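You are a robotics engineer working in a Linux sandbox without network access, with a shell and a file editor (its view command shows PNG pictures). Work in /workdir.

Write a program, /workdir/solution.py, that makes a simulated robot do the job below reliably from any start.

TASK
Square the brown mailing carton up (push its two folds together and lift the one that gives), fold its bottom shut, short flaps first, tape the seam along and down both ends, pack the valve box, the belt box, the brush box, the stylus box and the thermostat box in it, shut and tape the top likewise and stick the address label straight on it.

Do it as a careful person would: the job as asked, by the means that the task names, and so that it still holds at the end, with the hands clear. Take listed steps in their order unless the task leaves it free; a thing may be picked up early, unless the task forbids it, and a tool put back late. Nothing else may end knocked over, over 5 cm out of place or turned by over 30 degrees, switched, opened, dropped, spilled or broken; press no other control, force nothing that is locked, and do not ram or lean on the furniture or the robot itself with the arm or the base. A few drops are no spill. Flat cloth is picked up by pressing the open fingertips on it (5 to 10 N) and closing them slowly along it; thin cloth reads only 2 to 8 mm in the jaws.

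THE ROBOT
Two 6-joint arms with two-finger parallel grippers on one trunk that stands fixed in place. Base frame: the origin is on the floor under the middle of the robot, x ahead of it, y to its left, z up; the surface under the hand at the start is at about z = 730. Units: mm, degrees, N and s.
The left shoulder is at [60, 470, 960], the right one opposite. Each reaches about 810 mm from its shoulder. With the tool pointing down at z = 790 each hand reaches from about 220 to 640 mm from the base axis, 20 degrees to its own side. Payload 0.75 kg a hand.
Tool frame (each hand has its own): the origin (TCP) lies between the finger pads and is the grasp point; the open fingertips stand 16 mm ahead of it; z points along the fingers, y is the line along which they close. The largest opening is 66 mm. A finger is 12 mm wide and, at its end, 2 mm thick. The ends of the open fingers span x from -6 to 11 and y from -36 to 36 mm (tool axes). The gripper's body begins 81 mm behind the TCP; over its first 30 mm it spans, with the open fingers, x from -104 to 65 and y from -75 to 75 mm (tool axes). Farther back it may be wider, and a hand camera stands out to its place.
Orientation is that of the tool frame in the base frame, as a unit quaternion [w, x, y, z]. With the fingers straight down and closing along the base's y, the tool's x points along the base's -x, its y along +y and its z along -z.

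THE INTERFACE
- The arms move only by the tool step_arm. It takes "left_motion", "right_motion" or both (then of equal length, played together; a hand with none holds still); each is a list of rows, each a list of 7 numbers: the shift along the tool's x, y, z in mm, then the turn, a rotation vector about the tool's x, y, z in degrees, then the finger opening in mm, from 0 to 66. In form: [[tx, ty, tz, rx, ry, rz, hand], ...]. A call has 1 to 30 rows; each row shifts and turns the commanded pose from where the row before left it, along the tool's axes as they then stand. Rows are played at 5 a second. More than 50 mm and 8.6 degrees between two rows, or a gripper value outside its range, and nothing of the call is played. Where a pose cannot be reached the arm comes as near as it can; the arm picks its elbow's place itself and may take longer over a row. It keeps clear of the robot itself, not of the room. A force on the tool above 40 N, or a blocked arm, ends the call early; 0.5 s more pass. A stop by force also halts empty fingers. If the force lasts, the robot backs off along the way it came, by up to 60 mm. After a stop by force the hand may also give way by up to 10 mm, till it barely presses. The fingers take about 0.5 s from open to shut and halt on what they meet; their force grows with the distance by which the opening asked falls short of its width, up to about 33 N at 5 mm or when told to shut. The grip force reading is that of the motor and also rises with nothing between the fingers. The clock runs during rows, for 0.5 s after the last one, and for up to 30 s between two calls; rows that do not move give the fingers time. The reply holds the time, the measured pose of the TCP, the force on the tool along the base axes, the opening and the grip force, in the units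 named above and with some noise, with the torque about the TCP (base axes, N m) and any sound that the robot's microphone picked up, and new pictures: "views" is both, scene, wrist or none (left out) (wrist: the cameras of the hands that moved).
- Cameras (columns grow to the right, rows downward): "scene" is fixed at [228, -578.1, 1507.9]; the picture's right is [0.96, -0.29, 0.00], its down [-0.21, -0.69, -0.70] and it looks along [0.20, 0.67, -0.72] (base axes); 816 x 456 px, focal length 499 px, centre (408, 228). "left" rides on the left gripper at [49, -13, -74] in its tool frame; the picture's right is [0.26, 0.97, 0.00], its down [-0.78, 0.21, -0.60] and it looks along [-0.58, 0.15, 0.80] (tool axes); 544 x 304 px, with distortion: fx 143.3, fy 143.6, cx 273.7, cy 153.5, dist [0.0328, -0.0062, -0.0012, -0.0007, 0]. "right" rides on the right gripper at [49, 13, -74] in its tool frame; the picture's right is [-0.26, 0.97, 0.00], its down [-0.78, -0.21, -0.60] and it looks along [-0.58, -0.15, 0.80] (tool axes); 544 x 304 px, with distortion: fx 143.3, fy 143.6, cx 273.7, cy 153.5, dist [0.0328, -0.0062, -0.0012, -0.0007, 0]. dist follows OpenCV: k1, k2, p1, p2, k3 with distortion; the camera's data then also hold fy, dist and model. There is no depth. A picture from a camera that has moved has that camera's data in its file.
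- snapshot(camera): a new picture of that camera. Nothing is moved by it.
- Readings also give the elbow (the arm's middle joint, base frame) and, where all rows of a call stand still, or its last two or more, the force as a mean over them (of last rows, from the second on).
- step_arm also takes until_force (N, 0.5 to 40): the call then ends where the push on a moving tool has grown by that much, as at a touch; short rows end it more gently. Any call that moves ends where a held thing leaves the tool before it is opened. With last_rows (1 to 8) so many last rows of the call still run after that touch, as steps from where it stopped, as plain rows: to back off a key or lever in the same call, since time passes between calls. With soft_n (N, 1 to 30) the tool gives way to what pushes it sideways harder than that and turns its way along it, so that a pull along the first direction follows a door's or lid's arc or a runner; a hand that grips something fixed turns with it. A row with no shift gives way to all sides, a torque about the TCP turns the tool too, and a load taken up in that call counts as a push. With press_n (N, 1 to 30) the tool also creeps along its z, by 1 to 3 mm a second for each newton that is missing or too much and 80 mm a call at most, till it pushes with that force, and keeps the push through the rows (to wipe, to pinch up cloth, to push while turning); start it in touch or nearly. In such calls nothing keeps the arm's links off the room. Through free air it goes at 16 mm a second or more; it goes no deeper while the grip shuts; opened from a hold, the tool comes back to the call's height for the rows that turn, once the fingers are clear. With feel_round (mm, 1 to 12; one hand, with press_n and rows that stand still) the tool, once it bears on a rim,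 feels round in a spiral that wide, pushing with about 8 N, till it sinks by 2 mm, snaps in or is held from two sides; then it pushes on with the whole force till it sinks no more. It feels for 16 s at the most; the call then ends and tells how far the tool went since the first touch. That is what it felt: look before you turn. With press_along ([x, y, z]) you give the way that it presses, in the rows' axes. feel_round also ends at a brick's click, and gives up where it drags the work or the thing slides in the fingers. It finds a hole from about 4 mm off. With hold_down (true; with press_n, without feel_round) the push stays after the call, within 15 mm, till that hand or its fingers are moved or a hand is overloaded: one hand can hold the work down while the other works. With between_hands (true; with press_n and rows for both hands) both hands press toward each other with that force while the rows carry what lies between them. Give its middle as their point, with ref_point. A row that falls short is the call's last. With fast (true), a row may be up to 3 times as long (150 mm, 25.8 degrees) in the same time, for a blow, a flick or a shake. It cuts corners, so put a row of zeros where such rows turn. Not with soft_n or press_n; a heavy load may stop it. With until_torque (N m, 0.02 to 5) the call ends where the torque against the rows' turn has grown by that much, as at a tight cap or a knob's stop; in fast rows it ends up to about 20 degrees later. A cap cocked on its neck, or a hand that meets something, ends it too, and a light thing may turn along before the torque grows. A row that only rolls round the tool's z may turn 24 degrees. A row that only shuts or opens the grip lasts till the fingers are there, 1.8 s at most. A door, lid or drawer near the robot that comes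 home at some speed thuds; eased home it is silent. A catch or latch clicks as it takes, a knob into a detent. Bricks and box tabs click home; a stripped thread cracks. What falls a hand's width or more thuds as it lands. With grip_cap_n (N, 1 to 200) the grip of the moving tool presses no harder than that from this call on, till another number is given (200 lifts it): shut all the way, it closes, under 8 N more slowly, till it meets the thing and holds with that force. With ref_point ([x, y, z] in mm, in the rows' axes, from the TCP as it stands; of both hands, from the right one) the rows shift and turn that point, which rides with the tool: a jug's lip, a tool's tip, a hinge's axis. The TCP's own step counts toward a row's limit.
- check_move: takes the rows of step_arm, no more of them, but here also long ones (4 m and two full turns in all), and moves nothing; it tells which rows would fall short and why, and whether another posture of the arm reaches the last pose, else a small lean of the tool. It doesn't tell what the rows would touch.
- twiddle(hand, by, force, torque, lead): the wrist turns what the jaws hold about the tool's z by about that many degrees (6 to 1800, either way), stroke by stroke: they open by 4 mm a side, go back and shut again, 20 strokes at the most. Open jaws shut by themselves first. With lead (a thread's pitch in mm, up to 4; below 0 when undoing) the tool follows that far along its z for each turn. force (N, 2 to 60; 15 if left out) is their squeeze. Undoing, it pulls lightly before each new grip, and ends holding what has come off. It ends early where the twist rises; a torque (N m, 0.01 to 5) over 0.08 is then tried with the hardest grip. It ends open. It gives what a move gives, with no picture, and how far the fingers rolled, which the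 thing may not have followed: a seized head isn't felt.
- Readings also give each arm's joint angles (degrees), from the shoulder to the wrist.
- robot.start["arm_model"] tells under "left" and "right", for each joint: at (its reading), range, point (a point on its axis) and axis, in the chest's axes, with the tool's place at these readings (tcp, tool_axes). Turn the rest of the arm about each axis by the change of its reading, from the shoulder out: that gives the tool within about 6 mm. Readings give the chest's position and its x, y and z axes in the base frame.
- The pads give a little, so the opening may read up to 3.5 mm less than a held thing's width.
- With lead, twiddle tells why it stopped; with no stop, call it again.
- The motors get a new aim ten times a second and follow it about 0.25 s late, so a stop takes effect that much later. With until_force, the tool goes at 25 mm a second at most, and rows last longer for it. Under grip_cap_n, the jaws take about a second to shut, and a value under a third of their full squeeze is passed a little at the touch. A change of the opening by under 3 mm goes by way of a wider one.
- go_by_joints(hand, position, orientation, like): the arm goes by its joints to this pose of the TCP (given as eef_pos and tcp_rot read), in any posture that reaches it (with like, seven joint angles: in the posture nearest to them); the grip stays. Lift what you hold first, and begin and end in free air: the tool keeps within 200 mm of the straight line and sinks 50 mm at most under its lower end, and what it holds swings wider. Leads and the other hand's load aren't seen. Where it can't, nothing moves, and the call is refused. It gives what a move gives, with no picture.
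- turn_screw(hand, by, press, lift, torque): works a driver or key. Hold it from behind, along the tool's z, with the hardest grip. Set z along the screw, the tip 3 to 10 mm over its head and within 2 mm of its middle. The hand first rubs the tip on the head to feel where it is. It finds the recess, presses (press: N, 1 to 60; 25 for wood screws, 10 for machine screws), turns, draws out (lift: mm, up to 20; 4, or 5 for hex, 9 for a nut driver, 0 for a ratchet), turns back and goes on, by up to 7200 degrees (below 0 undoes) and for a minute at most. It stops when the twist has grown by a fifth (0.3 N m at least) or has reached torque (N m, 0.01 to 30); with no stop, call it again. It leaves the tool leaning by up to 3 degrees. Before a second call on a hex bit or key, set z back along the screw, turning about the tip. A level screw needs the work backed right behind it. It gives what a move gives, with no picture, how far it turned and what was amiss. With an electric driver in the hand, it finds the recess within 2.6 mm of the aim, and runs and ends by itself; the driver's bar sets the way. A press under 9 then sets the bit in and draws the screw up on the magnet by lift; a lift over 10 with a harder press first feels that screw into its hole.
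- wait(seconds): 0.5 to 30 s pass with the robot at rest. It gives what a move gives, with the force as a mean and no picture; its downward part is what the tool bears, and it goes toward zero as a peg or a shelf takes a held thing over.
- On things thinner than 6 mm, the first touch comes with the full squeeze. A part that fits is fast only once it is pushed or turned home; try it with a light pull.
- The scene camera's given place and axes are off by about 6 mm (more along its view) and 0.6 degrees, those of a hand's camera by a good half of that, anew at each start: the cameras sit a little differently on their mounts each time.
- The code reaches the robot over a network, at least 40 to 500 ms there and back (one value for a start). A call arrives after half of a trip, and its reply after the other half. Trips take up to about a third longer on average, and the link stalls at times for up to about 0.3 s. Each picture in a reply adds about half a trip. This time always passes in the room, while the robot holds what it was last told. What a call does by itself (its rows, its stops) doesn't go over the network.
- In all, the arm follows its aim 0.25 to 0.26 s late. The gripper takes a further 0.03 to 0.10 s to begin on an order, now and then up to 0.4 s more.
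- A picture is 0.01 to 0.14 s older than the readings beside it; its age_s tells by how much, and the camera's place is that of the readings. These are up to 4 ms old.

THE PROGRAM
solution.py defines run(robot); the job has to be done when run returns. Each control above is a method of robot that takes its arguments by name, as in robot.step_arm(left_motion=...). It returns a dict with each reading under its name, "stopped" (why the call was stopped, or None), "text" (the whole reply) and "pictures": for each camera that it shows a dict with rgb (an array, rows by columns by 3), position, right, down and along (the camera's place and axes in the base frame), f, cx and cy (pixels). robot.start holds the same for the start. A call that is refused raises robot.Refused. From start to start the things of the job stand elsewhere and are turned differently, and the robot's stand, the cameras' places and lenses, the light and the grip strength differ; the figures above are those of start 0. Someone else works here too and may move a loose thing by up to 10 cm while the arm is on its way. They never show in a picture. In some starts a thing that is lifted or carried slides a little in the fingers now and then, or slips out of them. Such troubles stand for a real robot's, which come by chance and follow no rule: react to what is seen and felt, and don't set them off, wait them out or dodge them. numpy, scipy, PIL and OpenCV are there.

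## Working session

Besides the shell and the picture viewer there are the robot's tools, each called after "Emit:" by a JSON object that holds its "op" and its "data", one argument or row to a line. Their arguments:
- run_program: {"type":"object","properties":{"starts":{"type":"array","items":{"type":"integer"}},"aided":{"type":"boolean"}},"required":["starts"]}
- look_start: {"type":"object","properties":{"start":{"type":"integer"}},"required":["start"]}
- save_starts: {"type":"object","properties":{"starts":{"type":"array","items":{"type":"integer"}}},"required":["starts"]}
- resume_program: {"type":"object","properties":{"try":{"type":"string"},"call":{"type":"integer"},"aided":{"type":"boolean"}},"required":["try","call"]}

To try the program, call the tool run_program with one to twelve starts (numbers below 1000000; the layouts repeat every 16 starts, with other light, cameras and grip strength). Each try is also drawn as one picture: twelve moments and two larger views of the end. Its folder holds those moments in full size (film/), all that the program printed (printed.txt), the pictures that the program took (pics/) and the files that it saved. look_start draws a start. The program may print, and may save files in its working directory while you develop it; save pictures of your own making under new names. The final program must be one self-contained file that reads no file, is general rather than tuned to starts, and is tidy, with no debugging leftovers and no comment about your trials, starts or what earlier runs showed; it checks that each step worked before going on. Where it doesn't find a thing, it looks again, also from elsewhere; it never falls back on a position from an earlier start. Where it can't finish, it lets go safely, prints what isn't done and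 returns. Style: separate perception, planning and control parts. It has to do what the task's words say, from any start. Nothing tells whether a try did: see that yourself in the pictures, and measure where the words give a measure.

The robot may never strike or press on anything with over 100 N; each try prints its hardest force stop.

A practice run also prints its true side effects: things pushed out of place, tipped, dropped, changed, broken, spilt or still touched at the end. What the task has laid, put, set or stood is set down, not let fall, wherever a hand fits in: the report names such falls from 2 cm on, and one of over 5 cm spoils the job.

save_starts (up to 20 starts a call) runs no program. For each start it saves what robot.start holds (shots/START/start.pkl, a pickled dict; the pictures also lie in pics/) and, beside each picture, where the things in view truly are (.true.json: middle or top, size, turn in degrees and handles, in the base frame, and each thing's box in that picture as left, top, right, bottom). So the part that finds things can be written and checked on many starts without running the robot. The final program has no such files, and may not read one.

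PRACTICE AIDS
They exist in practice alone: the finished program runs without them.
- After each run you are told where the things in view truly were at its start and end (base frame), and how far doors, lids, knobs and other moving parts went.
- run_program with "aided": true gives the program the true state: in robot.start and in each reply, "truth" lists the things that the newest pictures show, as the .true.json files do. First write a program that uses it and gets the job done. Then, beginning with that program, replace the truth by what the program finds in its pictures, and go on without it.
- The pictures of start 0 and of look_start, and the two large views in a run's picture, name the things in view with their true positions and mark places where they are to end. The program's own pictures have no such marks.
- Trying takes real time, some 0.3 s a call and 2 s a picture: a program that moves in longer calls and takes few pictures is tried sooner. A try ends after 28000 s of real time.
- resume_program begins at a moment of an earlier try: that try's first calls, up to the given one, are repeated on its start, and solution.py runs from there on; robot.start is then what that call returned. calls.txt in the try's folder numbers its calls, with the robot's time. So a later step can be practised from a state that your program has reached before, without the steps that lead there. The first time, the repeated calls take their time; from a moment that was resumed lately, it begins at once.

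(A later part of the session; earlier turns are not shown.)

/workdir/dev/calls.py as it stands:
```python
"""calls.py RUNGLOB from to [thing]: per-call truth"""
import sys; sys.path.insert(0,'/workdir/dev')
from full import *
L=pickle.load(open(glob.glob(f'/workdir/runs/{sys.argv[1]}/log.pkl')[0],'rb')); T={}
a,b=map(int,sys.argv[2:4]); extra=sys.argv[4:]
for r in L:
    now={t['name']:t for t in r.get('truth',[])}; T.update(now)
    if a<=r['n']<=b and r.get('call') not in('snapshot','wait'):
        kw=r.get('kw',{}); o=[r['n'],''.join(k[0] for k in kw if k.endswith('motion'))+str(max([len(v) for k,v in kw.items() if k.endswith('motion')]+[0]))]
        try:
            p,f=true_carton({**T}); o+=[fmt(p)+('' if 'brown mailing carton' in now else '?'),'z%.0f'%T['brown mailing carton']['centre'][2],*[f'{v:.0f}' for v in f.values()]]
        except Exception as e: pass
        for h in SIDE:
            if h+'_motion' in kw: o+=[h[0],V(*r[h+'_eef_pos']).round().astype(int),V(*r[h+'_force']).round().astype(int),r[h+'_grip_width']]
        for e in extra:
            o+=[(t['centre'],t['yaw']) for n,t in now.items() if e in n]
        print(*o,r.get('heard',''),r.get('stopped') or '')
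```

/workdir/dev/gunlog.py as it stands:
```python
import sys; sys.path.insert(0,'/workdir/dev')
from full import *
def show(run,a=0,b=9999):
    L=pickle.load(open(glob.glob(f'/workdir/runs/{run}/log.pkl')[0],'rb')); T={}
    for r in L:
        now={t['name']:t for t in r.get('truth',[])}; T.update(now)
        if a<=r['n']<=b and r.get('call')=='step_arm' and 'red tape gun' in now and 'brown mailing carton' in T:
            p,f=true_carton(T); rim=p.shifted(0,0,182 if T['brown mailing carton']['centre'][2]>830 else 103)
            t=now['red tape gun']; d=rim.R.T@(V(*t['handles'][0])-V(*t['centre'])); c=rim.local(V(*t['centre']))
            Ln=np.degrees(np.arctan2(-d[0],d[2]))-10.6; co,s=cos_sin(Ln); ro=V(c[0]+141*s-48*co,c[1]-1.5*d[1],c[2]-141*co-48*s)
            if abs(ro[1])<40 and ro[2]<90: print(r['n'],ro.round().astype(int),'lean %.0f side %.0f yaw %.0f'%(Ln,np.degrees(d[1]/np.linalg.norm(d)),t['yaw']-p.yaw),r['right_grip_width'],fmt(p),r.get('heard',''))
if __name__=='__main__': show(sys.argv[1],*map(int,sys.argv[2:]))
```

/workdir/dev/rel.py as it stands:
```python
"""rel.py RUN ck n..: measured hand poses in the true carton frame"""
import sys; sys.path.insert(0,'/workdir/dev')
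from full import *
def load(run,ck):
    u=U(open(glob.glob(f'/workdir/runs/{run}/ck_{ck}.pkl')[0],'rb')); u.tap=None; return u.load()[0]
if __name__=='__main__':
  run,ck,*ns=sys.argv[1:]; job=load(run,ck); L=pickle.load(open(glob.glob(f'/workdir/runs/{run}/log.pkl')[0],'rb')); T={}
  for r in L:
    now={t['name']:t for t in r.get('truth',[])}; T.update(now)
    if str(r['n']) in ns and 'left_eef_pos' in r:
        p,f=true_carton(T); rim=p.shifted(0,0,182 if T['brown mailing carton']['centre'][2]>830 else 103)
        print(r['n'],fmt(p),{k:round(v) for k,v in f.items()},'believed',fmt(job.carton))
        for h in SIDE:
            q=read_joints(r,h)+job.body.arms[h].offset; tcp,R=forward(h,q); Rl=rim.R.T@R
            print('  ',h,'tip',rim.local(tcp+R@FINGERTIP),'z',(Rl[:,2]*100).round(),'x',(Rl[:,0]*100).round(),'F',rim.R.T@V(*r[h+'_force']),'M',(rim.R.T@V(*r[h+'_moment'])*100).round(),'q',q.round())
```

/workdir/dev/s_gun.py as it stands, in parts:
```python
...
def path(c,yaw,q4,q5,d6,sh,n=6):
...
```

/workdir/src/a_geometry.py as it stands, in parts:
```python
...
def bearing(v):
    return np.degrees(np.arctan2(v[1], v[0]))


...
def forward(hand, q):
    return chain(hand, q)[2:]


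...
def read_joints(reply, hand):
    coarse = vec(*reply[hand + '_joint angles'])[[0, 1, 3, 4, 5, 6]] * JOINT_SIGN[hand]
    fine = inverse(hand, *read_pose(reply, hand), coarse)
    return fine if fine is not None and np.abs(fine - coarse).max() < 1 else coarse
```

```bash
cd /workdir/dev; sed -n '/STEP 6/,/STEP 7/p' ../runs/061_start0/dev.txt; sed -n '/STEP 6/,/STEP 7/p' ../runs/062_start12/dev.txt; python3 calls.py 062_start9 146 175 gun; ls ../runs/062_start9/film ../runs/062_start9/*.png
```

```text
STEP 6 tape the bottom call 131 t=272
  144 carton (386,-41,-55.6) 1 55 51 0.87 253 guess (385,-38,-56.2) true (388,-38,-55.0) 2 95 89 53 52
  148 -- held bB=90 fB=90 lB=95 rB=90 lT=0 bW=92 lW=88 rW=88 l dp [1. 2. 0.] F [ 3. -6. 15.] 65.2 r dp [-0. -2. -2.] F [2. 3. 4.] 0.0
  151 see GUN (438,-429,-13.7) 0.83 76 guess (441,-430,-13.7) true (439,-430,-14.0)
  156 see GUN (438,-429,-13.9) 0.88 75 guess (438,-429,-13.7) true (439,-430,-14.0)
  168 -- (126, -50, -8, -5.5) 102 0 -46 [0. 0. 0.] 23.7 rip [ 4.1 -5.  -5.4]
  169 -- (126, -25, -8, -5.5) 100 -2 -24 [ 0. -0.  0.] 23.7 rip [  2.8  -4.7 -11.8]
  170 -- (126, -6, -8, -5.5) 100 -0 -5 [0.  1.1 0. ] 23.7 rip [  3.5  -4.8 -10.6]
  171 -- (126, 22, -8, -1) 115 3 21 [0.  1.1 0. ] 21.6 None [  1.5  -0.5 -10.4]
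  172 -- (100, 20, -8, -1) 90 1 22 [ 0.  -0.7  0. ] 21.6 None [ 7.3  4.6 -4.1]
  173 -- (60, 12, -6, -1, 9.0) 60 -1 15 [ 0. -1.  0.] 21.6 rip, rip [-1.5 -4.9  6.9]
  174 -- (20, 12, -5, -1, 9.0) 19 -2 15 [ 0.  -0.5  0. ] 21.6 rip, rip [-0.8 -4.3  7.1]
  177 -- (-30, 12, 0, -0.5, 9.0) -30 -2 16 [0.  0.6 0. ] 21.6 rip [ 0.  -5.9  7. ]
  178 -- (-65, 12, 17, 0, 8.0) -65 -1 17 [0.  1.9 0. ] 21.6 rip [-1.  -6.9  6. ]
  179 -- (-95, 12, 35, 0, 7.0) -98 -1 14 [0.  2.3 0. ] 22.0 rip [ 0.  -7.7  5.4]
  180 -- (-128, -10, 53, 0, 2.5) -132 -0 -7 [0.  3.1 0. ] 21.7 rip [  0.2 -14.   -3.4]
  181 -- (-126, -10, 53, 5, 2.5) -114 5 -0 [0.  3.1 0. ] 23.3 rip [-1.9 11.9 -4.7]
  182 -- (-126, -32, 53, 5, 3) -112 2 -24 [ 0.  -0.2  0. ] 23.1 rip [-3.3  6.1 -1.2]
  183 -- (-126, -52, 53, 5, 3) -111 -0 -45 [ 0.  -1.6  0. ] 23.5 None [-2.4  6.5 -0.8]
  184 -- (-126, -52, 53, 5, 3) -110 -0 -52 [ 0.  -1.4 -7. ] 23.5 None [-3.3  4.9 -0.2]
  185 -- (-126, -60, 32, 4, 3) -125 -3 -54 [ 0.  -1.2 -7. ] 23.5 None [-4.4 16.2 -2.5]
  186 -- (-126, -62, 22, 3, 3) -134 -1 -51 [ 0.   0.3 -7. ] 23.5 None [-4.1 14.2  2. ]
tape whole True
  200 carton (390,-37,-54.1) 2 180 90 0.87 262 guess (386,-41,-55.6) true (388,-36,-54.0) 2 94 90 90 90
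STEP 7 turn the carton over call 204 t=414
STEP 6 tape the bottom call 133 t=277
  146 carton (384,-39,-55.7) 1 17 85 0.83 272 guess (383,-36,-55.8) true (388,-37,-55.0) 1 94 88 52 52
  151 -- held bB=89 fB=90 lB=94 rB=90 lT=0 bW=92 lW=88 rW=88 l dp [ 3.  3. -0.] F [ 1. -4. 14.] 64.7 r dp [-1. -1.  0.] F [2. 2. 1.] 0.0
  154 carton (390,-38,-55.5) 6 -19 90 0.68 109 guess (384,-39,-55.7) true (389,-35,-55.0) 2 94 90 90 89
  157 see GUN (342,-447,-3.8) 0.49 47 guess (346,-446,-4.0) true (350,-446,-3.0)
  160 see GUN (343,-446,-3.5) 0.62 53 guess (346,-446,-4.0) true (350,-446,-3.0)
  164 see GUN (341,-446,-4.0) 0.80 63 guess (343,-446,-3.5) true (350,-446,-3.0)
  175 -- (126, -50, -8, -5.5) 101 -3 -51 [0. 0. 0.] 23.5 None [ 6.9 -2.6 -5.7]
  176 -- (126, -25, -8, -5.5) 99 -2 -26 [0.  1.8 0. ] 23.6 rip [  3.6  -3.7 -10.8]
  177 -- (126, -6, -8, -5.5) 96 -1 -7 [0.  2.8 0. ] 23.7 None [ 3.5 -3.5 -9.1]
  178 -- (126, 22, -8, -1) 114 1 19 [0.  3.1 0. ] 21.9 None [  0.7  -0.3 -10.2]
  179 -- (100, 20, -8, -1) 92 3 22 [0.  2.3 0. ] 21.9 None [ 0.5 -1.1 -4.7]
  180 -- (60, 12, -6, -1, 9.0) 62 1 19 [0.  0.7 0. ] 21.9 rip, rip [-0.2 -4.7 10.7]
  181 -- (20, 12, -5, -1, 9.0) 20 -0 18 [0.  0.2 0. ] 21.9 rip [ 0.8 -4.8 10.3]
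  184 -- (-30, 12, 0, -0.5, 9.0) -28 1 18 [0.  0.4 0. ] 21.7 rip, rip [-0.2 -5.2  9.4]
  185 -- (-65, 12, 17, 0, 8.0) -61 -1 19 [ 0.  -0.4  0. ] 21.9 rip [ 0.7 -4.7  8.7]
  186 -- (-95, 12, 35, 0, 7.0) -96 -5 10 [ 0. -0.  0.] 22.7 rip [ 1.  -8.   5.3]
  187 -- (-128, -10, 53, 0, 2.5) -133 0 -8 [0.  3.1 0. ] 21.6 rip, rip [  0.1 -12.7  -3.4]
  188 -- (-126, -10, 53, 5, 2.5) -109 9 -4 [0. 3. 0.] 24.0 rip [-2.4  8.9 -3.3]
  189 -- (-126, -30, 53, 5, 3) -106 4 -26 [ 0.  -2.6  0. ] 24.0 rip [-2.4  5.1 -0.3]
  190 -- (-126, -50, 53, 5, 3) -105 1 -45 [ 0.  -5.2  0. ] 24.1 None [-2.6  5.3 -0.5]
tape whole True
  205 carton (386,-34,-55.4) 0 90 90 0.96 201 guess (384,-39,-55.7) true (391,-34,-54.0) 2 94 91 90 90
taped 1.0
STEP 7 turn the carton over call 205 t=417
146 r1 (382,-26,-52.0) z862 2 94 90 90 90 r [ 370 -435  811] [ 4  0 -4] 45.5 ([415.0, -410.0, 759.0], 10.0)  
148 r5 (382,-26,-52.0) z861 2 94 90 90 90 r [ 368 -432  751] [1 0 2] 45.5 ([415.0, -410.0, 759.0], 10.0)  
149 r3 (382,-26,-52.0) z861 2 94 90 90 90 r [ 369 -431  751] [3 0 4] 22.3 ([413.0, -405.0, 759.0], 13.0)  
150 r14 (382,-26,-52.0) z861 2 94 90 90 90 r [ 409 -393  884] [-8  2 -2] 21.9 ([469.0, -399.0, 874.0], -7.0)  
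151 r9 (382,-26,-52.0) z861 2 94 90 90 90 r [ 381 -381  991] [ 7 -2 -4] 21.9 ([442.0, -388.0, 995.0], -8.0)  
152 r15 (382,-26,-52.0) z861 2 94 90 90 90 r [ 484 -455 1350] [ 0  2 -5] 21.9 ([499.0, -488.0, 1400.0], -57.0)  
153 r30 (382,-26,-52.0) z861 2 94 90 90 90 r [ 470 -452 1391] [ 4  0 -3] 21.9 ([506.0, -474.0, 1338.0], 12.0)  
154 r1 (382,-26,-52.0) z861 2 94 90 90 90 r [ 470 -449 1391] [ 2  1 -3] 21.9 ([505.0, -479.0, 1340.0], 2.0)  
155 r10 (382,-26,-52.0) z861 2 94 90 90 90 r [ 512 -196 1150] [-1  2 -1] 21.9 ([536.0, -212.0, 1092.0], 59.0)  
156 r3 (382,-26,-52.0) z861 2 94 90 90 90 r [ 496 -174 1080] [0 0 0] 21.9 ([522.0, -191.0, 1022.0], 58.0)  
157 r4 (382,-26,-52.0) z861 2 94 90 90 90 r [ 493 -171 1050] [1 0 1] 21.9 ([519.0, -189.0, 991.0], 58.0)  
158 r1 (382,-26,-52.0) z861 2 94 90 90 90 r [ 492 -171 1046] [0 1 0] 21.9 ([518.0, -189.0, 987.0], 57.0)  
159 r5 (382,-26,-52.0) z861 2 94 90 90 90 r [ 471 -142 1044] [ 6 -2 -2] 23.7 ([500.0, -164.0, 984.0], 43.0)  
160 r5 (381,-25,-51.0) z861 2 94 90 90 90 r [ 471 -142 1065] [  3  -3 -12] 23.7 ([499.0, -163.0, 1005.0], 42.0)  
161 r4 (382,-25,-51.0) z861 2 94 91 90 90 r [ 472 -141 1084] [  3  -3 -11] 23.6 ([500.0, -162.0, 1024.0], 42.0)  
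162 r6 (382,-24,-51.0) z861 2 94 91 90 90 r [ 479 -147 1115] [ 0  0 -9] 21.9 ([503.0, -166.0, 1052.0], 56.0)  
163 r6 (382,-24,-51.0) z861 2 94 91 90 90 r [ 466 -132 1122] [ 6  4 -3] 21.9 ([491.0, -149.0, 1058.0], 56.0)  
164 r9 (382,-24,-51.0) z861 2 94 91 90 90 r [ 429  -94 1085] [-3 -5 -3] 21.6 ([471.0, -100.0, 1025.0], 44.0)  
165 l3 (380,-24,-52.0) z861 2 94 89 69 70 l [345  37 950] [ 0 -2  0] 65.9 ([470.0, -100.0, 1024.0], 44.0)  
166 l3 (378,-26,-52.0) z861 2 94 89 53 53 l [346  36 996] [ 0  0 -4] 66.1 ([470.0, -100.0, 1024.0], 44.0)  
167 l3 (378,-26,-52.0) z861 2 94 89 53 53 l [ 345   36 1046] [ 0  0 -4] 66.1 ([470.0, -100.0, 1024.0], 44.0)  
168 l3 (378,-26,-52.0) z861 2 94 89 53 53 l [ 344   36 1098] [-5  8 -4] 66.1 ([470.0, -100.0, 1024.0], 44.0)  
169 0 (378,-26,-52.0) z861 2 94 89 53 53 ([470.0, -100.0, 1024.0], 44.0)  
170 r3 (377,-28,-53.0) z861 2 94 89 53 53 r [ 424 -105 1116] [ 6  7 -4] 21.6 ([460.0, -114.0, 1052.0], 46.0)  
171 r3 (377,-28,-53.0) z861 2 94 89 53 53 r [ 426 -107 1165] [ 1  1 -9] 21.5 ([460.0, -115.0, 1101.0], 46.0)  
172 r3 (377,-28,-53.0) z861 2 94 89 53 53 r [ 428 -108 1215] [ 1  0 -8] 21.5 ([460.0, -114.0, 1151.0], 46.0)  
173 r3 (377,-28,-53.0) z861 2 94 89 53 53 r [ 430 -109 1262] [ 0  1 -7] 21.5 ([460.0, -114.0, 1200.0], 46.0)  
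174 0 (377,-28,-53.0) z861 2 94 89 53 53 ([460.0, -114.0, 1204.0], 44.0)  
../runs/062_start9/film.png
../runs/062_start9/v137_sceneheld.png

../runs/062_start9/film:
00_0s.png
01_18s.png
02_39s.png
03_55s.png
04_73s.png
05_92s.png
06_123s.png
07_153s.png
08_192s.png
09_234s.png
10_272s.png
11_318s.png
```

```bash
cd /workdir/dev; sed -i 's/if abs(ro\[1\])<40 and ro\[2\]<90: print/if ro[2]<120 and abs(ro[1])<150: print/' gunlog.py; python3 gunlog.py 062_start9 149 166; echo; python3 gunlog.py 062_start12 165 192; echo;  python3 gunlog.py 061_start0 160 188; for r in 062_start1 062_start4 062_start7 062_start15; do echo $r; python3 gunlog.py $r | head -4; done
```

```text
149 [ 447  -70 -226] lean 79 side -56 yaw 65 22.3 (382,-26,-52.0) 
150 [ 386  -67 -182] lean 34 side -38 yaw 45 21.9 (382,-26,-52.0) 
151 [409 -71 -38] lean 55 side -42 yaw 44 21.9 (382,-26,-52.0) 
155 [175  57  47] lean -8 side -20 yaw 111 21.9 (382,-26,-52.0) 
156 [151  58 -24] lean -7 side -20 yaw 110 21.9 (382,-26,-52.0) 
157 [148  56 -55] lean -7 side -19 yaw 110 21.9 (382,-26,-52.0) 
158 [148  55 -59] lean -7 side -19 yaw 109 21.9 (382,-26,-52.0) 
159 [130  56 -68] lean -1 side -19 yaw 95 23.7 (382,-26,-52.0) 
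160 [130  51 -47] lean -1 side -19 yaw 93 23.7 (381,-25,-51.0) 
161 [130  50 -28] lean -1 side -18 yaw 93 23.6 (382,-25,-51.0) 
162 [125  46   4] lean -5 side -17 yaw 107 21.9 (382,-24,-51.0) 
163 [104  52  10] lean -5 side -18 yaw 107 21.9 (382,-24,-51.0) 
164 [ 63 114 -27] lean -2 side -37 yaw 95 21.6 (382,-24,-51.0) 
165 [ 61 115 -27] lean -2 side -37 yaw 96 21.6 (380,-24,-52.0) 
166 [ 63 116 -27] lean -2 side -36 yaw 96 21.5 (378,-26,-52.0) 

165 [ 440 -148 -226] lean 79 side -50 yaw 51 45.2 (389,-34,-54.0) 
166 [ 440 -149 -226] lean 79 side -50 yaw 50 22.2 (389,-34,-54.0) 
171 [181  -1  51] lean -9 side -3 yaw 161 22.0 (390,-33,-54.0) 
172 [154  -4 -18] lean -9 side -2 yaw 162 22.0 (390,-33,-54.0) 
173 [151  -3 -49] lean -9 side -2 yaw 161 22.0 (390,-33,-54.0) 
174 [152  -6 -54] lean -8 side -2 yaw 162 22.0 (390,-33,-54.0) 
175 [127  -4 -61] lean -4 side -2 yaw 150 23.5 (390,-33,-54.0) 
176 [127  -3 -36] lean -4 side -2 yaw 151 23.6 (390,-33,-54.0) rip
177 [128   0 -19] lean -3 side -2 yaw 149 23.7 (390,-33,-54.0) 
178 [121   8  12] lean -8 side -5 yaw 148 21.9 (390,-33,-54.0) 
179 [99  9 15] lean -8 side -5 yaw 144 21.9 (390,-33,-54.0) 
180 [61  7 14] lean -6 side -5 yaw 139 21.9 (390,-33,-54.0) rip, rip
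181 [18  4 14] lean -6 side -4 yaw 141 21.9 (390,-33,-54.0) rip
182 [19  3 14] lean -5 side -3 yaw 142 21.9 (390,-33,-54.0) 
183 [17  5 14] lean -6 side -4 yaw 141 21.9 (390,-33,-54.0) 
184 [-31   1  14] lean -1 side -3 yaw 105 21.7 (391,-34,-54.0) rip, rip
185 [-55  -3  15] lean 17 side -1 yaw 5 21.9 (391,-34,-54.0) rip
186 [-74  -6  15] lean 39 side 1 yaw -1 22.7 (391,-33,-54.0) rip
187 [-124   -4  -10] lean 54 side 0 yaw 0 21.6 (391,-33,-54.0) rip, rip
188 [-126   -4  -29] lean 46 side 4 yaw -4 24.0 (392,-33,-54.0) rip
189 [-125  -11  -52] lean 45 side 5 yaw -6 24.0 (392,-33,-54.0) rip
190 [-126  -14  -71] lean 44 side 5 yaw -6 24.1 (392,-33,-54.0) 
191 [-144   -9  -64] lean 26 side 2 yaw -2 24.1 (392,-33,-54.0) 
192 [-98  14  63] lean 0 side -6 yaw 84 22.4 (392,-33,-54.0) snap

160 [461 -96 -36] lean 45 side -24 yaw 21 21.7 (388,-37,-55.0) 
163 [172  -3  50] lean -10 side -1 yaw 172 21.7 (388,-37,-55.0) 
164 [146  -8 -21] lean -9 side -2 yaw 171 21.7 (387,-36,-54.0) 
165 [141  -9 -48] lean -9 side -2 yaw 170 21.7 (387,-36,-54.0) 
166 [149 -11 -52] lean -8 side -0 yaw 172 21.7 (387,-36,-54.0) 
167 [150  -8 -50] lean -8 side -1 yaw 170 21.7 (387,-36,-54.0) 
168 [130  -4 -55] lean -3 side -2 yaw 159 23.7 (387,-36,-54.0) rip
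169 [128  -7 -33] lean -4 side -1 yaw 161 23.7 (387,-35,-54.0) rip
170 [129  -5 -14] lean -4 side -1 yaw 165 23.7 (387,-35,-54.0) rip
171 [120   1  17] lean -8 side -3 yaw 160 21.6 (387,-35,-54.0) 
172 [96 -1 17] lean -8 side -3 yaw 160 21.6 (387,-35,-54.0) 
173 [56 -8 14] lean -6 side 0 yaw 180 21.6 (388,-37,-55.0) rip, rip
174 [14 -8 14] lean -6 side 0 yaw 181 21.6 (388,-37,-55.0) rip, rip
175 [14 -8 14] lean -6 side 0 yaw 182 21.6 (388,-37,-55.0) 
176 [16 -9 13] lean -5 side 0 yaw 182 21.6 (389,-36,-55.0) 
177 [-34  -9  14] lean -1 side 1 yaw 198 21.6 (389,-36,-55.0) rip
178 [-64  -8  14] lean 16 side 2 yaw -5 21.6 (389,-36,-55.0) rip
179 [-88  -9  15] lean 35 side 2 yaw -4 22.0 (389,-36,-55.0) rip
180 [-126   -8   -8] lean 53 side 1 yaw -1 21.7 (389,-36,-55.0) rip
181 [-127   -6  -19] lean 48 side 3 yaw -2 23.3 (390,-36,-55.0) rip
182 [-126   -8  -44] lean 47 side 3 yaw -3 23.1 (390,-36,-55.0) rip
183 [-124   -8  -67] lean 46 side 4 yaw -4 23.5 (389,-35,-54.0) 
184 [-126   -6  -75] lean 46 side 3 yaw -4 23.5 (389,-35,-54.0) 
185 [-148  -11  -69] lean 27 side 1 yaw -1 23.5 (390,-36,-54.0) 
186 [-160  -10  -61] lean 16 side -0 yaw 2 23.5 (390,-36,-54.0) 
187 [-103   14   69] lean -1 side -5 yaw 94 22.4 (390,-36,-54.0) snap
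188 [-101   14   68] lean -0 side -4 yaw 95 22.3 (388,-36,-54.0) 
062_start1
145 [ 514  111 -226] lean 79 side -54 yaw 61 45.0 (448,-23,-67.0) 
146 [ 514  111 -226] lean 79 side -54 yaw 61 45.0 (448,-23,-67.0) 
147 [ 514  111 -226] lean 79 side -54 yaw 61 45.0 (448,-23,-67.0) 
148 [ 514  111 -226] lean 79 side -54 yaw 61 45.0 (448,-23,-67.0) 
062_start4
164 [ 525  -59 -226] lean 79 side -52 yaw 54 44.7 (392,-7,-59.0) 
165 [ 525  -59 -226] lean 79 side -52 yaw 54 44.7 (392,-7,-59.0) 
166 [ 525  -59 -226] lean 79 side -52 yaw 54 44.7 (392,-7,-59.0) 
167 [ 525  -59 -226] lean 79 side -52 yaw 54 44.7 (392,-7,-59.0) 
062_start7
148 [ 462   46 -226] lean 79 side -56 yaw 70 45.6 (431,-25,-60.0) 
149 [ 462   46 -226] lean 79 side -56 yaw 70 45.6 (431,-25,-60.0) 
150 [ 462   46 -226] lean 79 side -56 yaw 70 45.6 (431,-25,-60.0) 
151 [ 462   46 -226] lean 79 side -56 yaw 70 45.6 (431,-25,-60.0) 
062_start15
156 [ 451  -82 -226] lean 79 side -57 yaw 71 44.8 (405,-21,-61.0) 
157 [ 451  -82 -226] lean 79 side -57 yaw 71 44.8 (405,-21,-61.0) 
158 [ 451  -82 -226] lean 79 side -57 yaw 71 44.8 (405,-21,-61.0) 
160 [ 451  -82 -226] lean 79 side -57 yaw 71 44.8 (405,-21,-61.0) 
```

View /workdir/runs/062_start9/film.png

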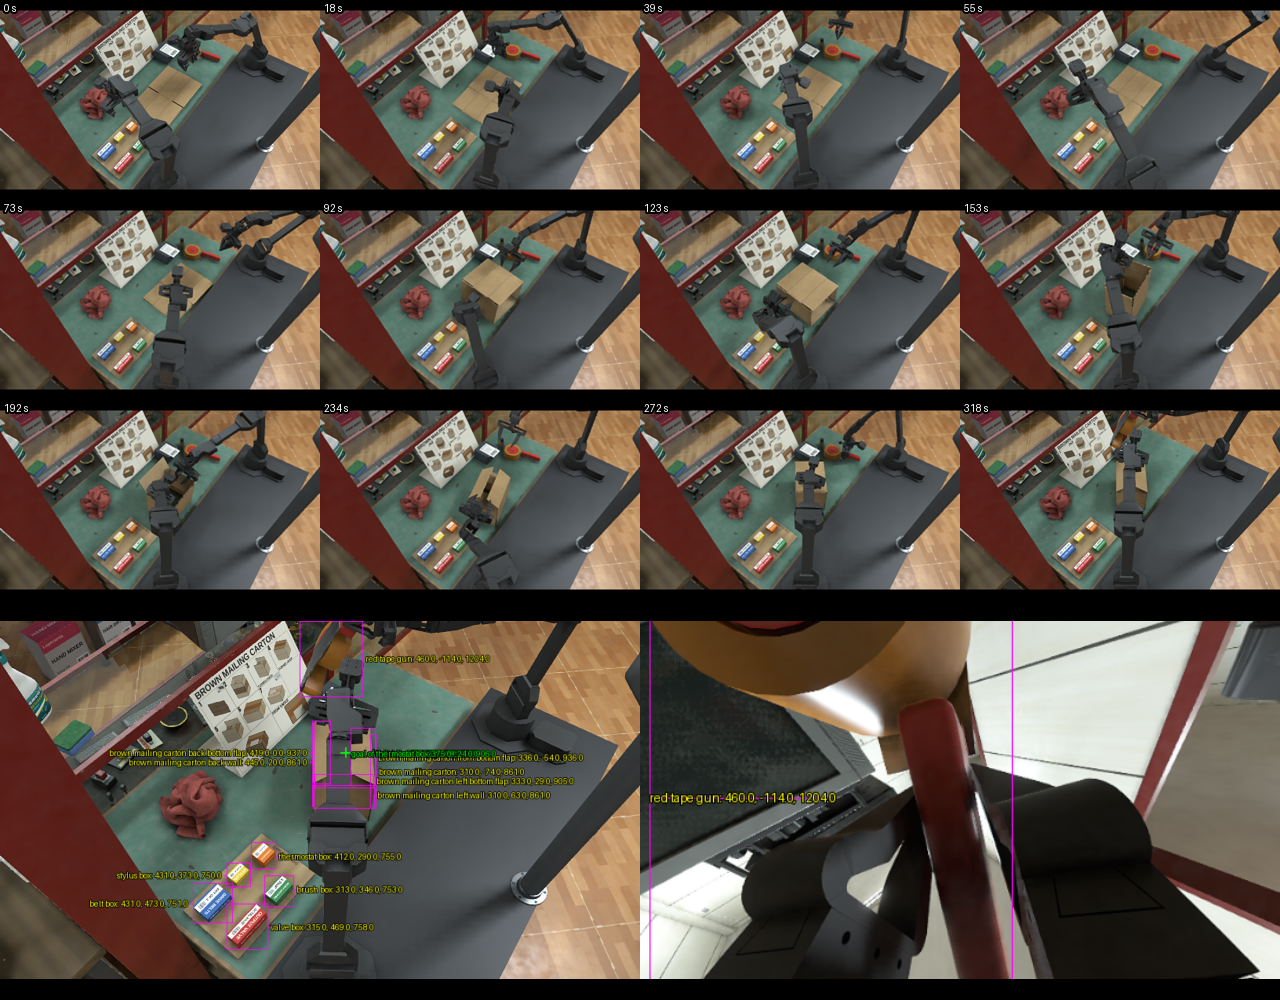

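```bash
cd /workdir/dev; cat > gunhand.py <<'E'
"""gunhand.py RUN from to: true gun pose in the measured tool frame"""
import sys; sys.path.insert(0,'/workdir/dev')
from rel import *
def show(run,a,b):
  job=load(run,1); L=pickle.load(open(glob.glob(f'/workdir/runs/{run}/log.pkl')[0],'rb'))
  for r in L:
    now={t['name']:t for t in r.get('truth',[])}
    if a<=r['n']<=b and 'red tape gun' in now and 'right_eef_pos' in r and 15<r['right_grip_width']<28:
        t=now['red tape gun']; q=read_joints(r,'right')+job.body.arms['right'].offset; tcp,R=forward('right',q)
        g=lambda p:GUN_TO_TOOL@((V(*p)-tcp)@R)+GUN_GRIP
        c,h=g(t['centre']),g(t['handles'][0]); d=c-h
        print(r['n'],'centre',c.round(),'handle',h.round(),'pivot %.0f twist %.0f'%(np.degrees(np.arcsin(d[2]/np.linalg.norm(d))),bearing(d)),'gravity',(GUN_TO_TOOL@-R[2]*100).round(),r['right_grip_width'],r['right_gripper_force'],q.round())
if __name__=='__main__': show(sys.argv[1],*map(int,sys.argv[2:4]))
E
python3 gunhand.py 062_start9 149 164; python3 gunhand.py 062_start12 165 200; python3 gunhand.py 061_start0 157 165; for r in 1 4 7 15; do python3 gunhand.py 062_start$r 100 200 | sed -n '1,3p;7p'; done
```

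```text
149 centre [14.  2. 30.] handle [-80. -14.  30.] pivot -0 twist 10 gravity [   0.   -1. -100.] 22.3 28.9 [  6.  21. 131.   1.  28. 171.]
150 centre [10.  6. 22.] handle [-83. -11.  30.] pivot -4 twist 10 gravity [ 64. -67. -38.] 21.9 28.8 [-16.  29. 109.  57.  89. 171.]
151 centre [11.  5. 23.] handle [-82. -13.  30.] pivot -5 twist 11 gravity [ 41. -79. -45.] 21.9 29.0 [-16.   6. 117.  58.  89. 170.]
152 centre [ 7.  4. -3.] handle [-74. -11.  46.] pivot -31 twist 11 gravity [-69. -70.  17.] 21.9 29.1 [  0. -24. 104.  58.   0. 167.]
153 centre [11. -4.  5.] handle [-76. -20.  39.] pivot -21 twist 10 gravity [93. 12. 36.] 21.9 29.0 [  0. -25. 104.  -1. -10.   8.]
154 centre [11. -4.  6.] handle [-77. -20.  39.] pivot -20 twist 11 gravity [93.  0. 36.] 21.9 28.8 [  0. -25. 104.  -3. -10.   3.]
155 centre [10. -5.  7.] handle [-78. -21.  39.] pivot -20 twist 11 gravity [99. 15.  1.] 21.9 29.3 [ 24.  -2. 115. -27. -26.  33.]
156 centre [ 9. -5.  7.] handle [-78. -22.  39.] pivot -20 twist 11 gravity [99. 15.  1.] 21.9 29.7 [ 29.   5. 122. -11. -37.  17.]
157 centre [10. -5.  8.] handle [-78. -22.  39.] pivot -20 twist 11 gravity [99. 15.  1.] 21.9 29.0 [ 30.   8. 124.  -8. -43.  14.]
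158 centre [10. -5.  7.] handle [-78. -22.  39.] pivot -20 twist 11 gravity [99. 14.  1.] 21.9 28.9 [ 30.   9. 125.  -9. -44.  14.]
159 centre [9. 4. 8.] handle [-75. -28.  40.] pivot -19 twist 21 gravity [98. 21.  0.] 23.7 29.5 [ 35.   9. 125.  -2. -44.  14.]
160 centre [8. 4. 8.] handle [-75. -28.  40.] pivot -20 twist 21 gravity [98. 21. -1.] 23.7 29.4 [ 35.   6. 123.  -3. -39.  14.]
161 centre [8. 4. 8.] handle [-75. -29.  39.] pivot -19 twist 22 gravity [98. 22. -1.] 23.6 29.2 [ 35.   4. 122.  -3. -35.  15.]
162 centre [13. -2. 10.] handle [-76. -23.  38.] pivot -17 twist 13 gravity [99. 15. -0.] 21.9 29.2 [ 34.   1. 119.  -4. -30.  12.]
163 centre [13. -4. 10.] handle [-75. -23.  39.] pivot -18 twist 12 gravity [99. 14.  2.] 21.9 29.2 [ 38.   1. 119.   5. -31.   4.]
164 centre [  8.  -7. -13.] handle [-59. -20.  54.] pivot -45 twist 11 gravity [100.   5.  -7.] 21.6 29.0 [ 47.   3. 121.  19. -31. -13.]
166 centre [ 8.  2. 31.] handle [-85. -20.  30.] pivot 0 twist 13 gravity [   1.   -0. -100.] 22.2 31.7 [   2.   15.  145.    1.   20. -172.]
167 centre [ 6.  5. 30.] handle [-87. -13.  34.] pivot -2 twist 11 gravity [ 81. -44. -39.] 22.0 31.4 [ -27.   22.  116.   57.   89. -171.]
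168 centre [ 8.  4. 29.] handle [-86. -14.  33.] pivot -2 twist 11 gravity [ 58. -66. -47.] 22.0 31.0 [ -27.   -5.  125.   58.   89. -172.]
169 centre [ 5. -0. 24.] handle [-88. -18.  27.] pivot -2 twist 11 gravity [-46. -87.  17.] 22.0 30.7 [  -0.  -25.  105.   51.    0. -169.]
170 centre [ 5.  2. 23.] handle [-88. -16.  26.] pivot -2 twist 11 gravity [93.  1. 36.] 22.0 31.3 [ -0. -25. 105.  -5. -11.   6.]
171 centre [ 3.  4. 24.] handle [-90. -14.  29.] pivot -3 twist 11 gravity [99. 16.  1.] 22.0 31.1 [ 23.  -2. 116. -25. -26.  33.]
172 centre [ 3.  4. 25.] handle [-90. -14.  28.] pivot -2 twist 11 gravity [99. 16.  1.] 22.0 31.1 [ 28.   4. 123. -10. -38.  17.]
173 centre [ 3.  4. 24.] handle [-90. -14.  28.] pivot -2 twist 11 gravity [99. 16.  1.] 22.0 30.7 [ 29.   8. 125.  -8. -44.  15.]
174 centre [ 4.  4. 25.] handle [-90. -13.  28.] pivot -2 twist 10 gravity [99. 13.  0.] 22.0 31.2 [ 29.   8. 126.  -8. -44.  13.]
175 centre [ 2.  9. 25.] handle [-89. -19.  28.] pivot -2 twist 18 gravity [98. 19. -0.] 23.5 30.8 [ 34.   8. 126.  -3. -44.  13.]
176 centre [ 1. 10. 24.] handle [-89. -20.  28.] pivot -2 twist 18 gravity [98. 20. -1.] 23.6 31.0 [ 35.   5. 124.  -2. -39.  13.]
177 centre [ 1. 11. 25.] handle [-88. -21.  29.] pivot -2 twist 20 gravity [98. 21. -1.] 23.7 30.9 [ 35.   3. 122.  -3. -35.  15.]
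178 centre [ 6.  5. 23.] handle [-86. -15.  31.] pivot -5 twist 12 gravity [99. 16. -0.] 21.9 31.4 [ 34.   0. 120.  -3. -30.  12.]
179 centre [ 7.  4. 23.] handle [-86. -15.  31.] pivot -5 twist 12 gravity [99. 15.  1.] 21.9 31.2 [ 38.  -0. 120.   6. -30.   4.]
180 centre [ 8.  2. 23.] handle [-87. -14.  30.] pivot -4 twist 9 gravity [100.   8.   1.] 21.9 31.4 [ 46.   0. 119.  20. -31. -13.]
181 centre [ 7.  1. 24.] handle [-86. -14.  30.] pivot -3 twist 9 gravity [100.   7.   1.] 21.9 31.0 [ 53.   2. 117.  33. -34. -24.]
182 centre [ 7.  2. 24.] handle [-86. -14.  29.] pivot -3 twist 10 gravity [100.   7.   1.] 21.9 31.2 [ 53.   2. 117.  33. -34. -24.]
183 centre [ 7.  1. 24.] handle [-87. -14.  30.] pivot -3 twist 9 gravity [100.   7.   1.] 21.9 31.1 [ 53.   2. 117.  33. -34. -24.]
184 centre [ 7.  1. 26.] handle [-87. -14.  30.] pivot -3 twist 9 gravity [100.  -1.   1.] 21.7 30.9 [ 63.   7. 110.  49. -39. -43.]
185 centre [ 6.  2. 25.] handle [-87. -16.  28.] pivot -2 twist 11 gravity [ 96. -28.   0.] 21.9 30.6 [ 74.  15.  98.  65. -45. -73.]
186 centre [ 5.  6. 26.] handle [-86. -20.  28.] pivot -1 twist 16 gravity [ 84. -55.  -2.] 22.7 30.6 [ 82.  27.  83.  74. -51. -98.]
187 centre [ 8.  2. 27.] handle [-85. -16.  26.] pivot 0 twist 11 gravity [ 59. -81.   0.] 21.6 30.8 [  88.   44.   65.   76.  -55. -120.]
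188 centre [11. -8. 29.] handle [-85.  -9.  26.] pivot 2 twist 1 gravity [ 56. -83.   2.] 24.0 31.2 [  87.   44.   66.   75.  -56. -122.]
189 centre [11. -9. 30.] handle [-84.  -9.  26.] pivot 2 twist 0 gravity [ 57. -82.   0.] 24.0 31.3 [  87.   45.   67.   74.  -57. -118.]
190 centre [11. -9. 29.] handle [-84.  -9.  26.] pivot 2 twist -0 gravity [ 57. -82.   1.] 24.1 30.8 [  87.   46.   69.   72.  -58. -115.]
191 centre [11. -8. 29.] handle [-84.  -8.  26.] pivot 2 twist -0 gravity [ 81. -59.   2.] 24.1 31.0 [ 84.  36.  82.  67. -55. -91.]
192 centre [10.  0. 23.] handle [-83. -13.  30.] pivot -5 twist 8 gravity [100.  -5.   2.] 22.4 30.7 [ 72.  10.  95.  68. -40. -67.]
193 centre [11.  0. 22.] handle [-83. -12.  29.] pivot -4 twist 8 gravity [100.  -5.   2.] 22.0 31.0 [ 72.  10.  96.  68. -40. -66.]
194 centre [11.  1. 22.] handle [-83. -13.  29.] pivot -4 twist 8 gravity [100.  -5.   2.] 22.0 31.1 [ 72.  10.  96.  68. -40. -66.]
195 centre [11.  1. 24.] handle [-82. -16.  27.] pivot -2 twist 10 gravity [94. -1. 35.] 21.9 31.0 [ -0. -24. 105.  -3. -11.   3.]
196 centre [10. -2. 24.] handle [-83. -17.  27.] pivot -2 twist 9 gravity [-47. -87.  15.] 21.9 30.6 [  -1.  -25.  105.   12.    1. -131.]
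197 centre [10.  4. -8.] handle [-55. -11.  60.] pivot -45 twist 12 gravity [ 56. -68. -48.] 21.9 30.7 [ -27.   -6.  125.   58.   88. -174.]
198 centre [10.  4. -8.] handle [-56. -11.  60.] pivot -45 twist 13 gravity [ 78. -51. -36.] 21.9 30.5 [ -27.   21.  115.   59.   90. -174.]
199 centre [21.  1. 35.] handle [-72. -16.  38.] pivot -2 twist 10 gravity [   1.   -0. -100.] 19.0 31.4 [   2.   15.  145.    1.   21. -174.]
158 centre [ 1. -1. 29.] handle [-92. -19.  30.] pivot -0 twist 10 gravity [  -1.   -0. -100.] 21.7 33.4 [   6.   24.  125.   -0.   31. -160.]
159 centre [ 1. -1. 29.] handle [-93. -19.  31.] pivot -1 twist 11 gravity [ 78. -41. -46.] 21.7 33.6 [ -19.   31.   96.   56.   88. -159.]
160 centre [ 1. -2. 29.] handle [-93. -19.  31.] pivot -1 twist 11 gravity [ 63. -60. -50.] 21.7 33.4 [ -19.   10.  103.   58.   88. -160.]
161 centre [ 3.  1. 32.] handle [-91. -17.  33.] pivot -1 twist 11 gravity [-28. -95.  15.] 21.7 33.0 [  -1.  -24.  105.   60.    1. -166.]
162 centre [ 1.  1. 31.] handle [-93. -17.  33.] pivot -1 twist 11 gravity [94. -0. 34.] 21.7 32.7 [  0. -25. 105.  -3. -10.   3.]
163 centre [ 2. -0. 30.] handle [-91. -18.  33.] pivot -1 twist 11 gravity [99. 17.  0.] 21.7 33.2 [ 23.  -2. 116. -29. -27.  36.]
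164 centre [ 2.  0. 29.] handle [-91. -17.  32.] pivot -2 twist 11 gravity [99. 16.  0.] 21.7 33.1 [ 28.   4. 124. -12. -39.  19.]
165 centre [ 1.  0. 30.] handle [-92. -18.  32.] pivot -2 twist 11 gravity [99. 16.  1.] 21.7 33.1 [ 29.   8. 126. -10. -44.  16.]
151 centre [-7. -7. 23.] handle [-101.  -26.   24.] pivot -1 twist 11 gravity [  -1.   -0. -100.] 22.1 32.3 [   9.   42.   86.   -0.   51. -165.]
152 centre [-4. -9. 26.] handle [-97. -25.  31.] pivot -3 twist 10 gravity [ 59. -62. -52.] 22.0 33.2 [ -10.   48.   66.   56.   88. -163.]
153 centre [-4. -7. 26.] handle [-98. -23.  32.] pivot -3 twist 10 gravity [ 44. -73. -52.] 22.0 33.0 [ -10.   32.   74.   58.   88. -166.]
157 centre [ 1.  2. 28.] handle [-93. -15.  34.] pivot -3 twist 11 gravity [99. 15.  2.] 22.0 33.8 [ 25.   8. 118. -14. -37.  20.]
170 centre [ 3. -8. 29.] handle [-91. -26.  29.] pivot -0 twist 11 gravity [  -0.    1. -100.] 22.0 27.3 [   4.   24.  126.   -1.   30. -171.]
171 centre [ 9. -5. 37.] handle [-85. -23.  42.] pivot -3 twist 11 gravity [ 73. -53. -44.] 22.0 26.9 [ -21.   30.  100.   56.   88. -171.]
172 centre [ 8. -4. 38.] handle [-85. -21.  43.] pivot -3 twist 11 gravity [ 54. -69. -49.] 22.0 26.8 [ -20.    9.  108.   58.   88. -172.]
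176 centre [ 1.  8. 31.] handle [-91.  -8.  36.] pivot -3 twist 10 gravity [99. 14.  2.] 22.0 26.8 [ 30.   7. 119. -12. -38.  18.]
154 centre [ 7.  8. 26.] handle [-84. -16.  27.] pivot -0 twist 15 gravity [  -1.   -0. -100.] 22.0 31.9 [  11.   33.  105.    0.   41. -175.]
155 centre [ 6.  5. 20.] handle [-87. -12.  24.] pivot -3 twist 11 gravity [ 61. -63. -48.] 22.0 32.5 [  -8.   40.   84.   56.   88. -174.]
156 centre [ 7.  5. 19.] handle [-86. -13.  24.] pivot -3 twist 11 gravity [ 43. -75. -50.] 22.0 31.9 [  -8.   21.   92.   58.   87. -175.]
160 centre [ 5. -4. 19.] handle [-88. -21.  22.] pivot -2 twist 10 gravity [99. 14.  1.] 22.0 32.5 [ 25.   8. 117. -14. -36.  19.]
161 centre [12. -7. 31.] handle [-82. -15.  31.] pivot 0 twist 4 gravity [   0.   -0. -100.] 23.0 30.7 [  7.  17. 141.   0.  22. 169.]
162 centre [12. -0. 31.] handle [-82. -16.  34.] pivot -1 twist 10 gravity [ 68. -64. -37.] 21.6 31.3 [-17.  24. 118.  56.  88. 170.]
163 centre [11. -0. 32.] handle [-82. -16.  35.] pivot -2 twist 10 gravity [ 43. -78. -45.] 21.6 31.0 [-17.  -2. 127.  58.  88. 169.]
167 centre [ 9.  3. 28.] handle [-84. -14.  32.] pivot -2 twist 10 gravity [99. 14.  1.] 21.6 30.3 [ 24.  -3. 116. -22. -26.  29.]
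```

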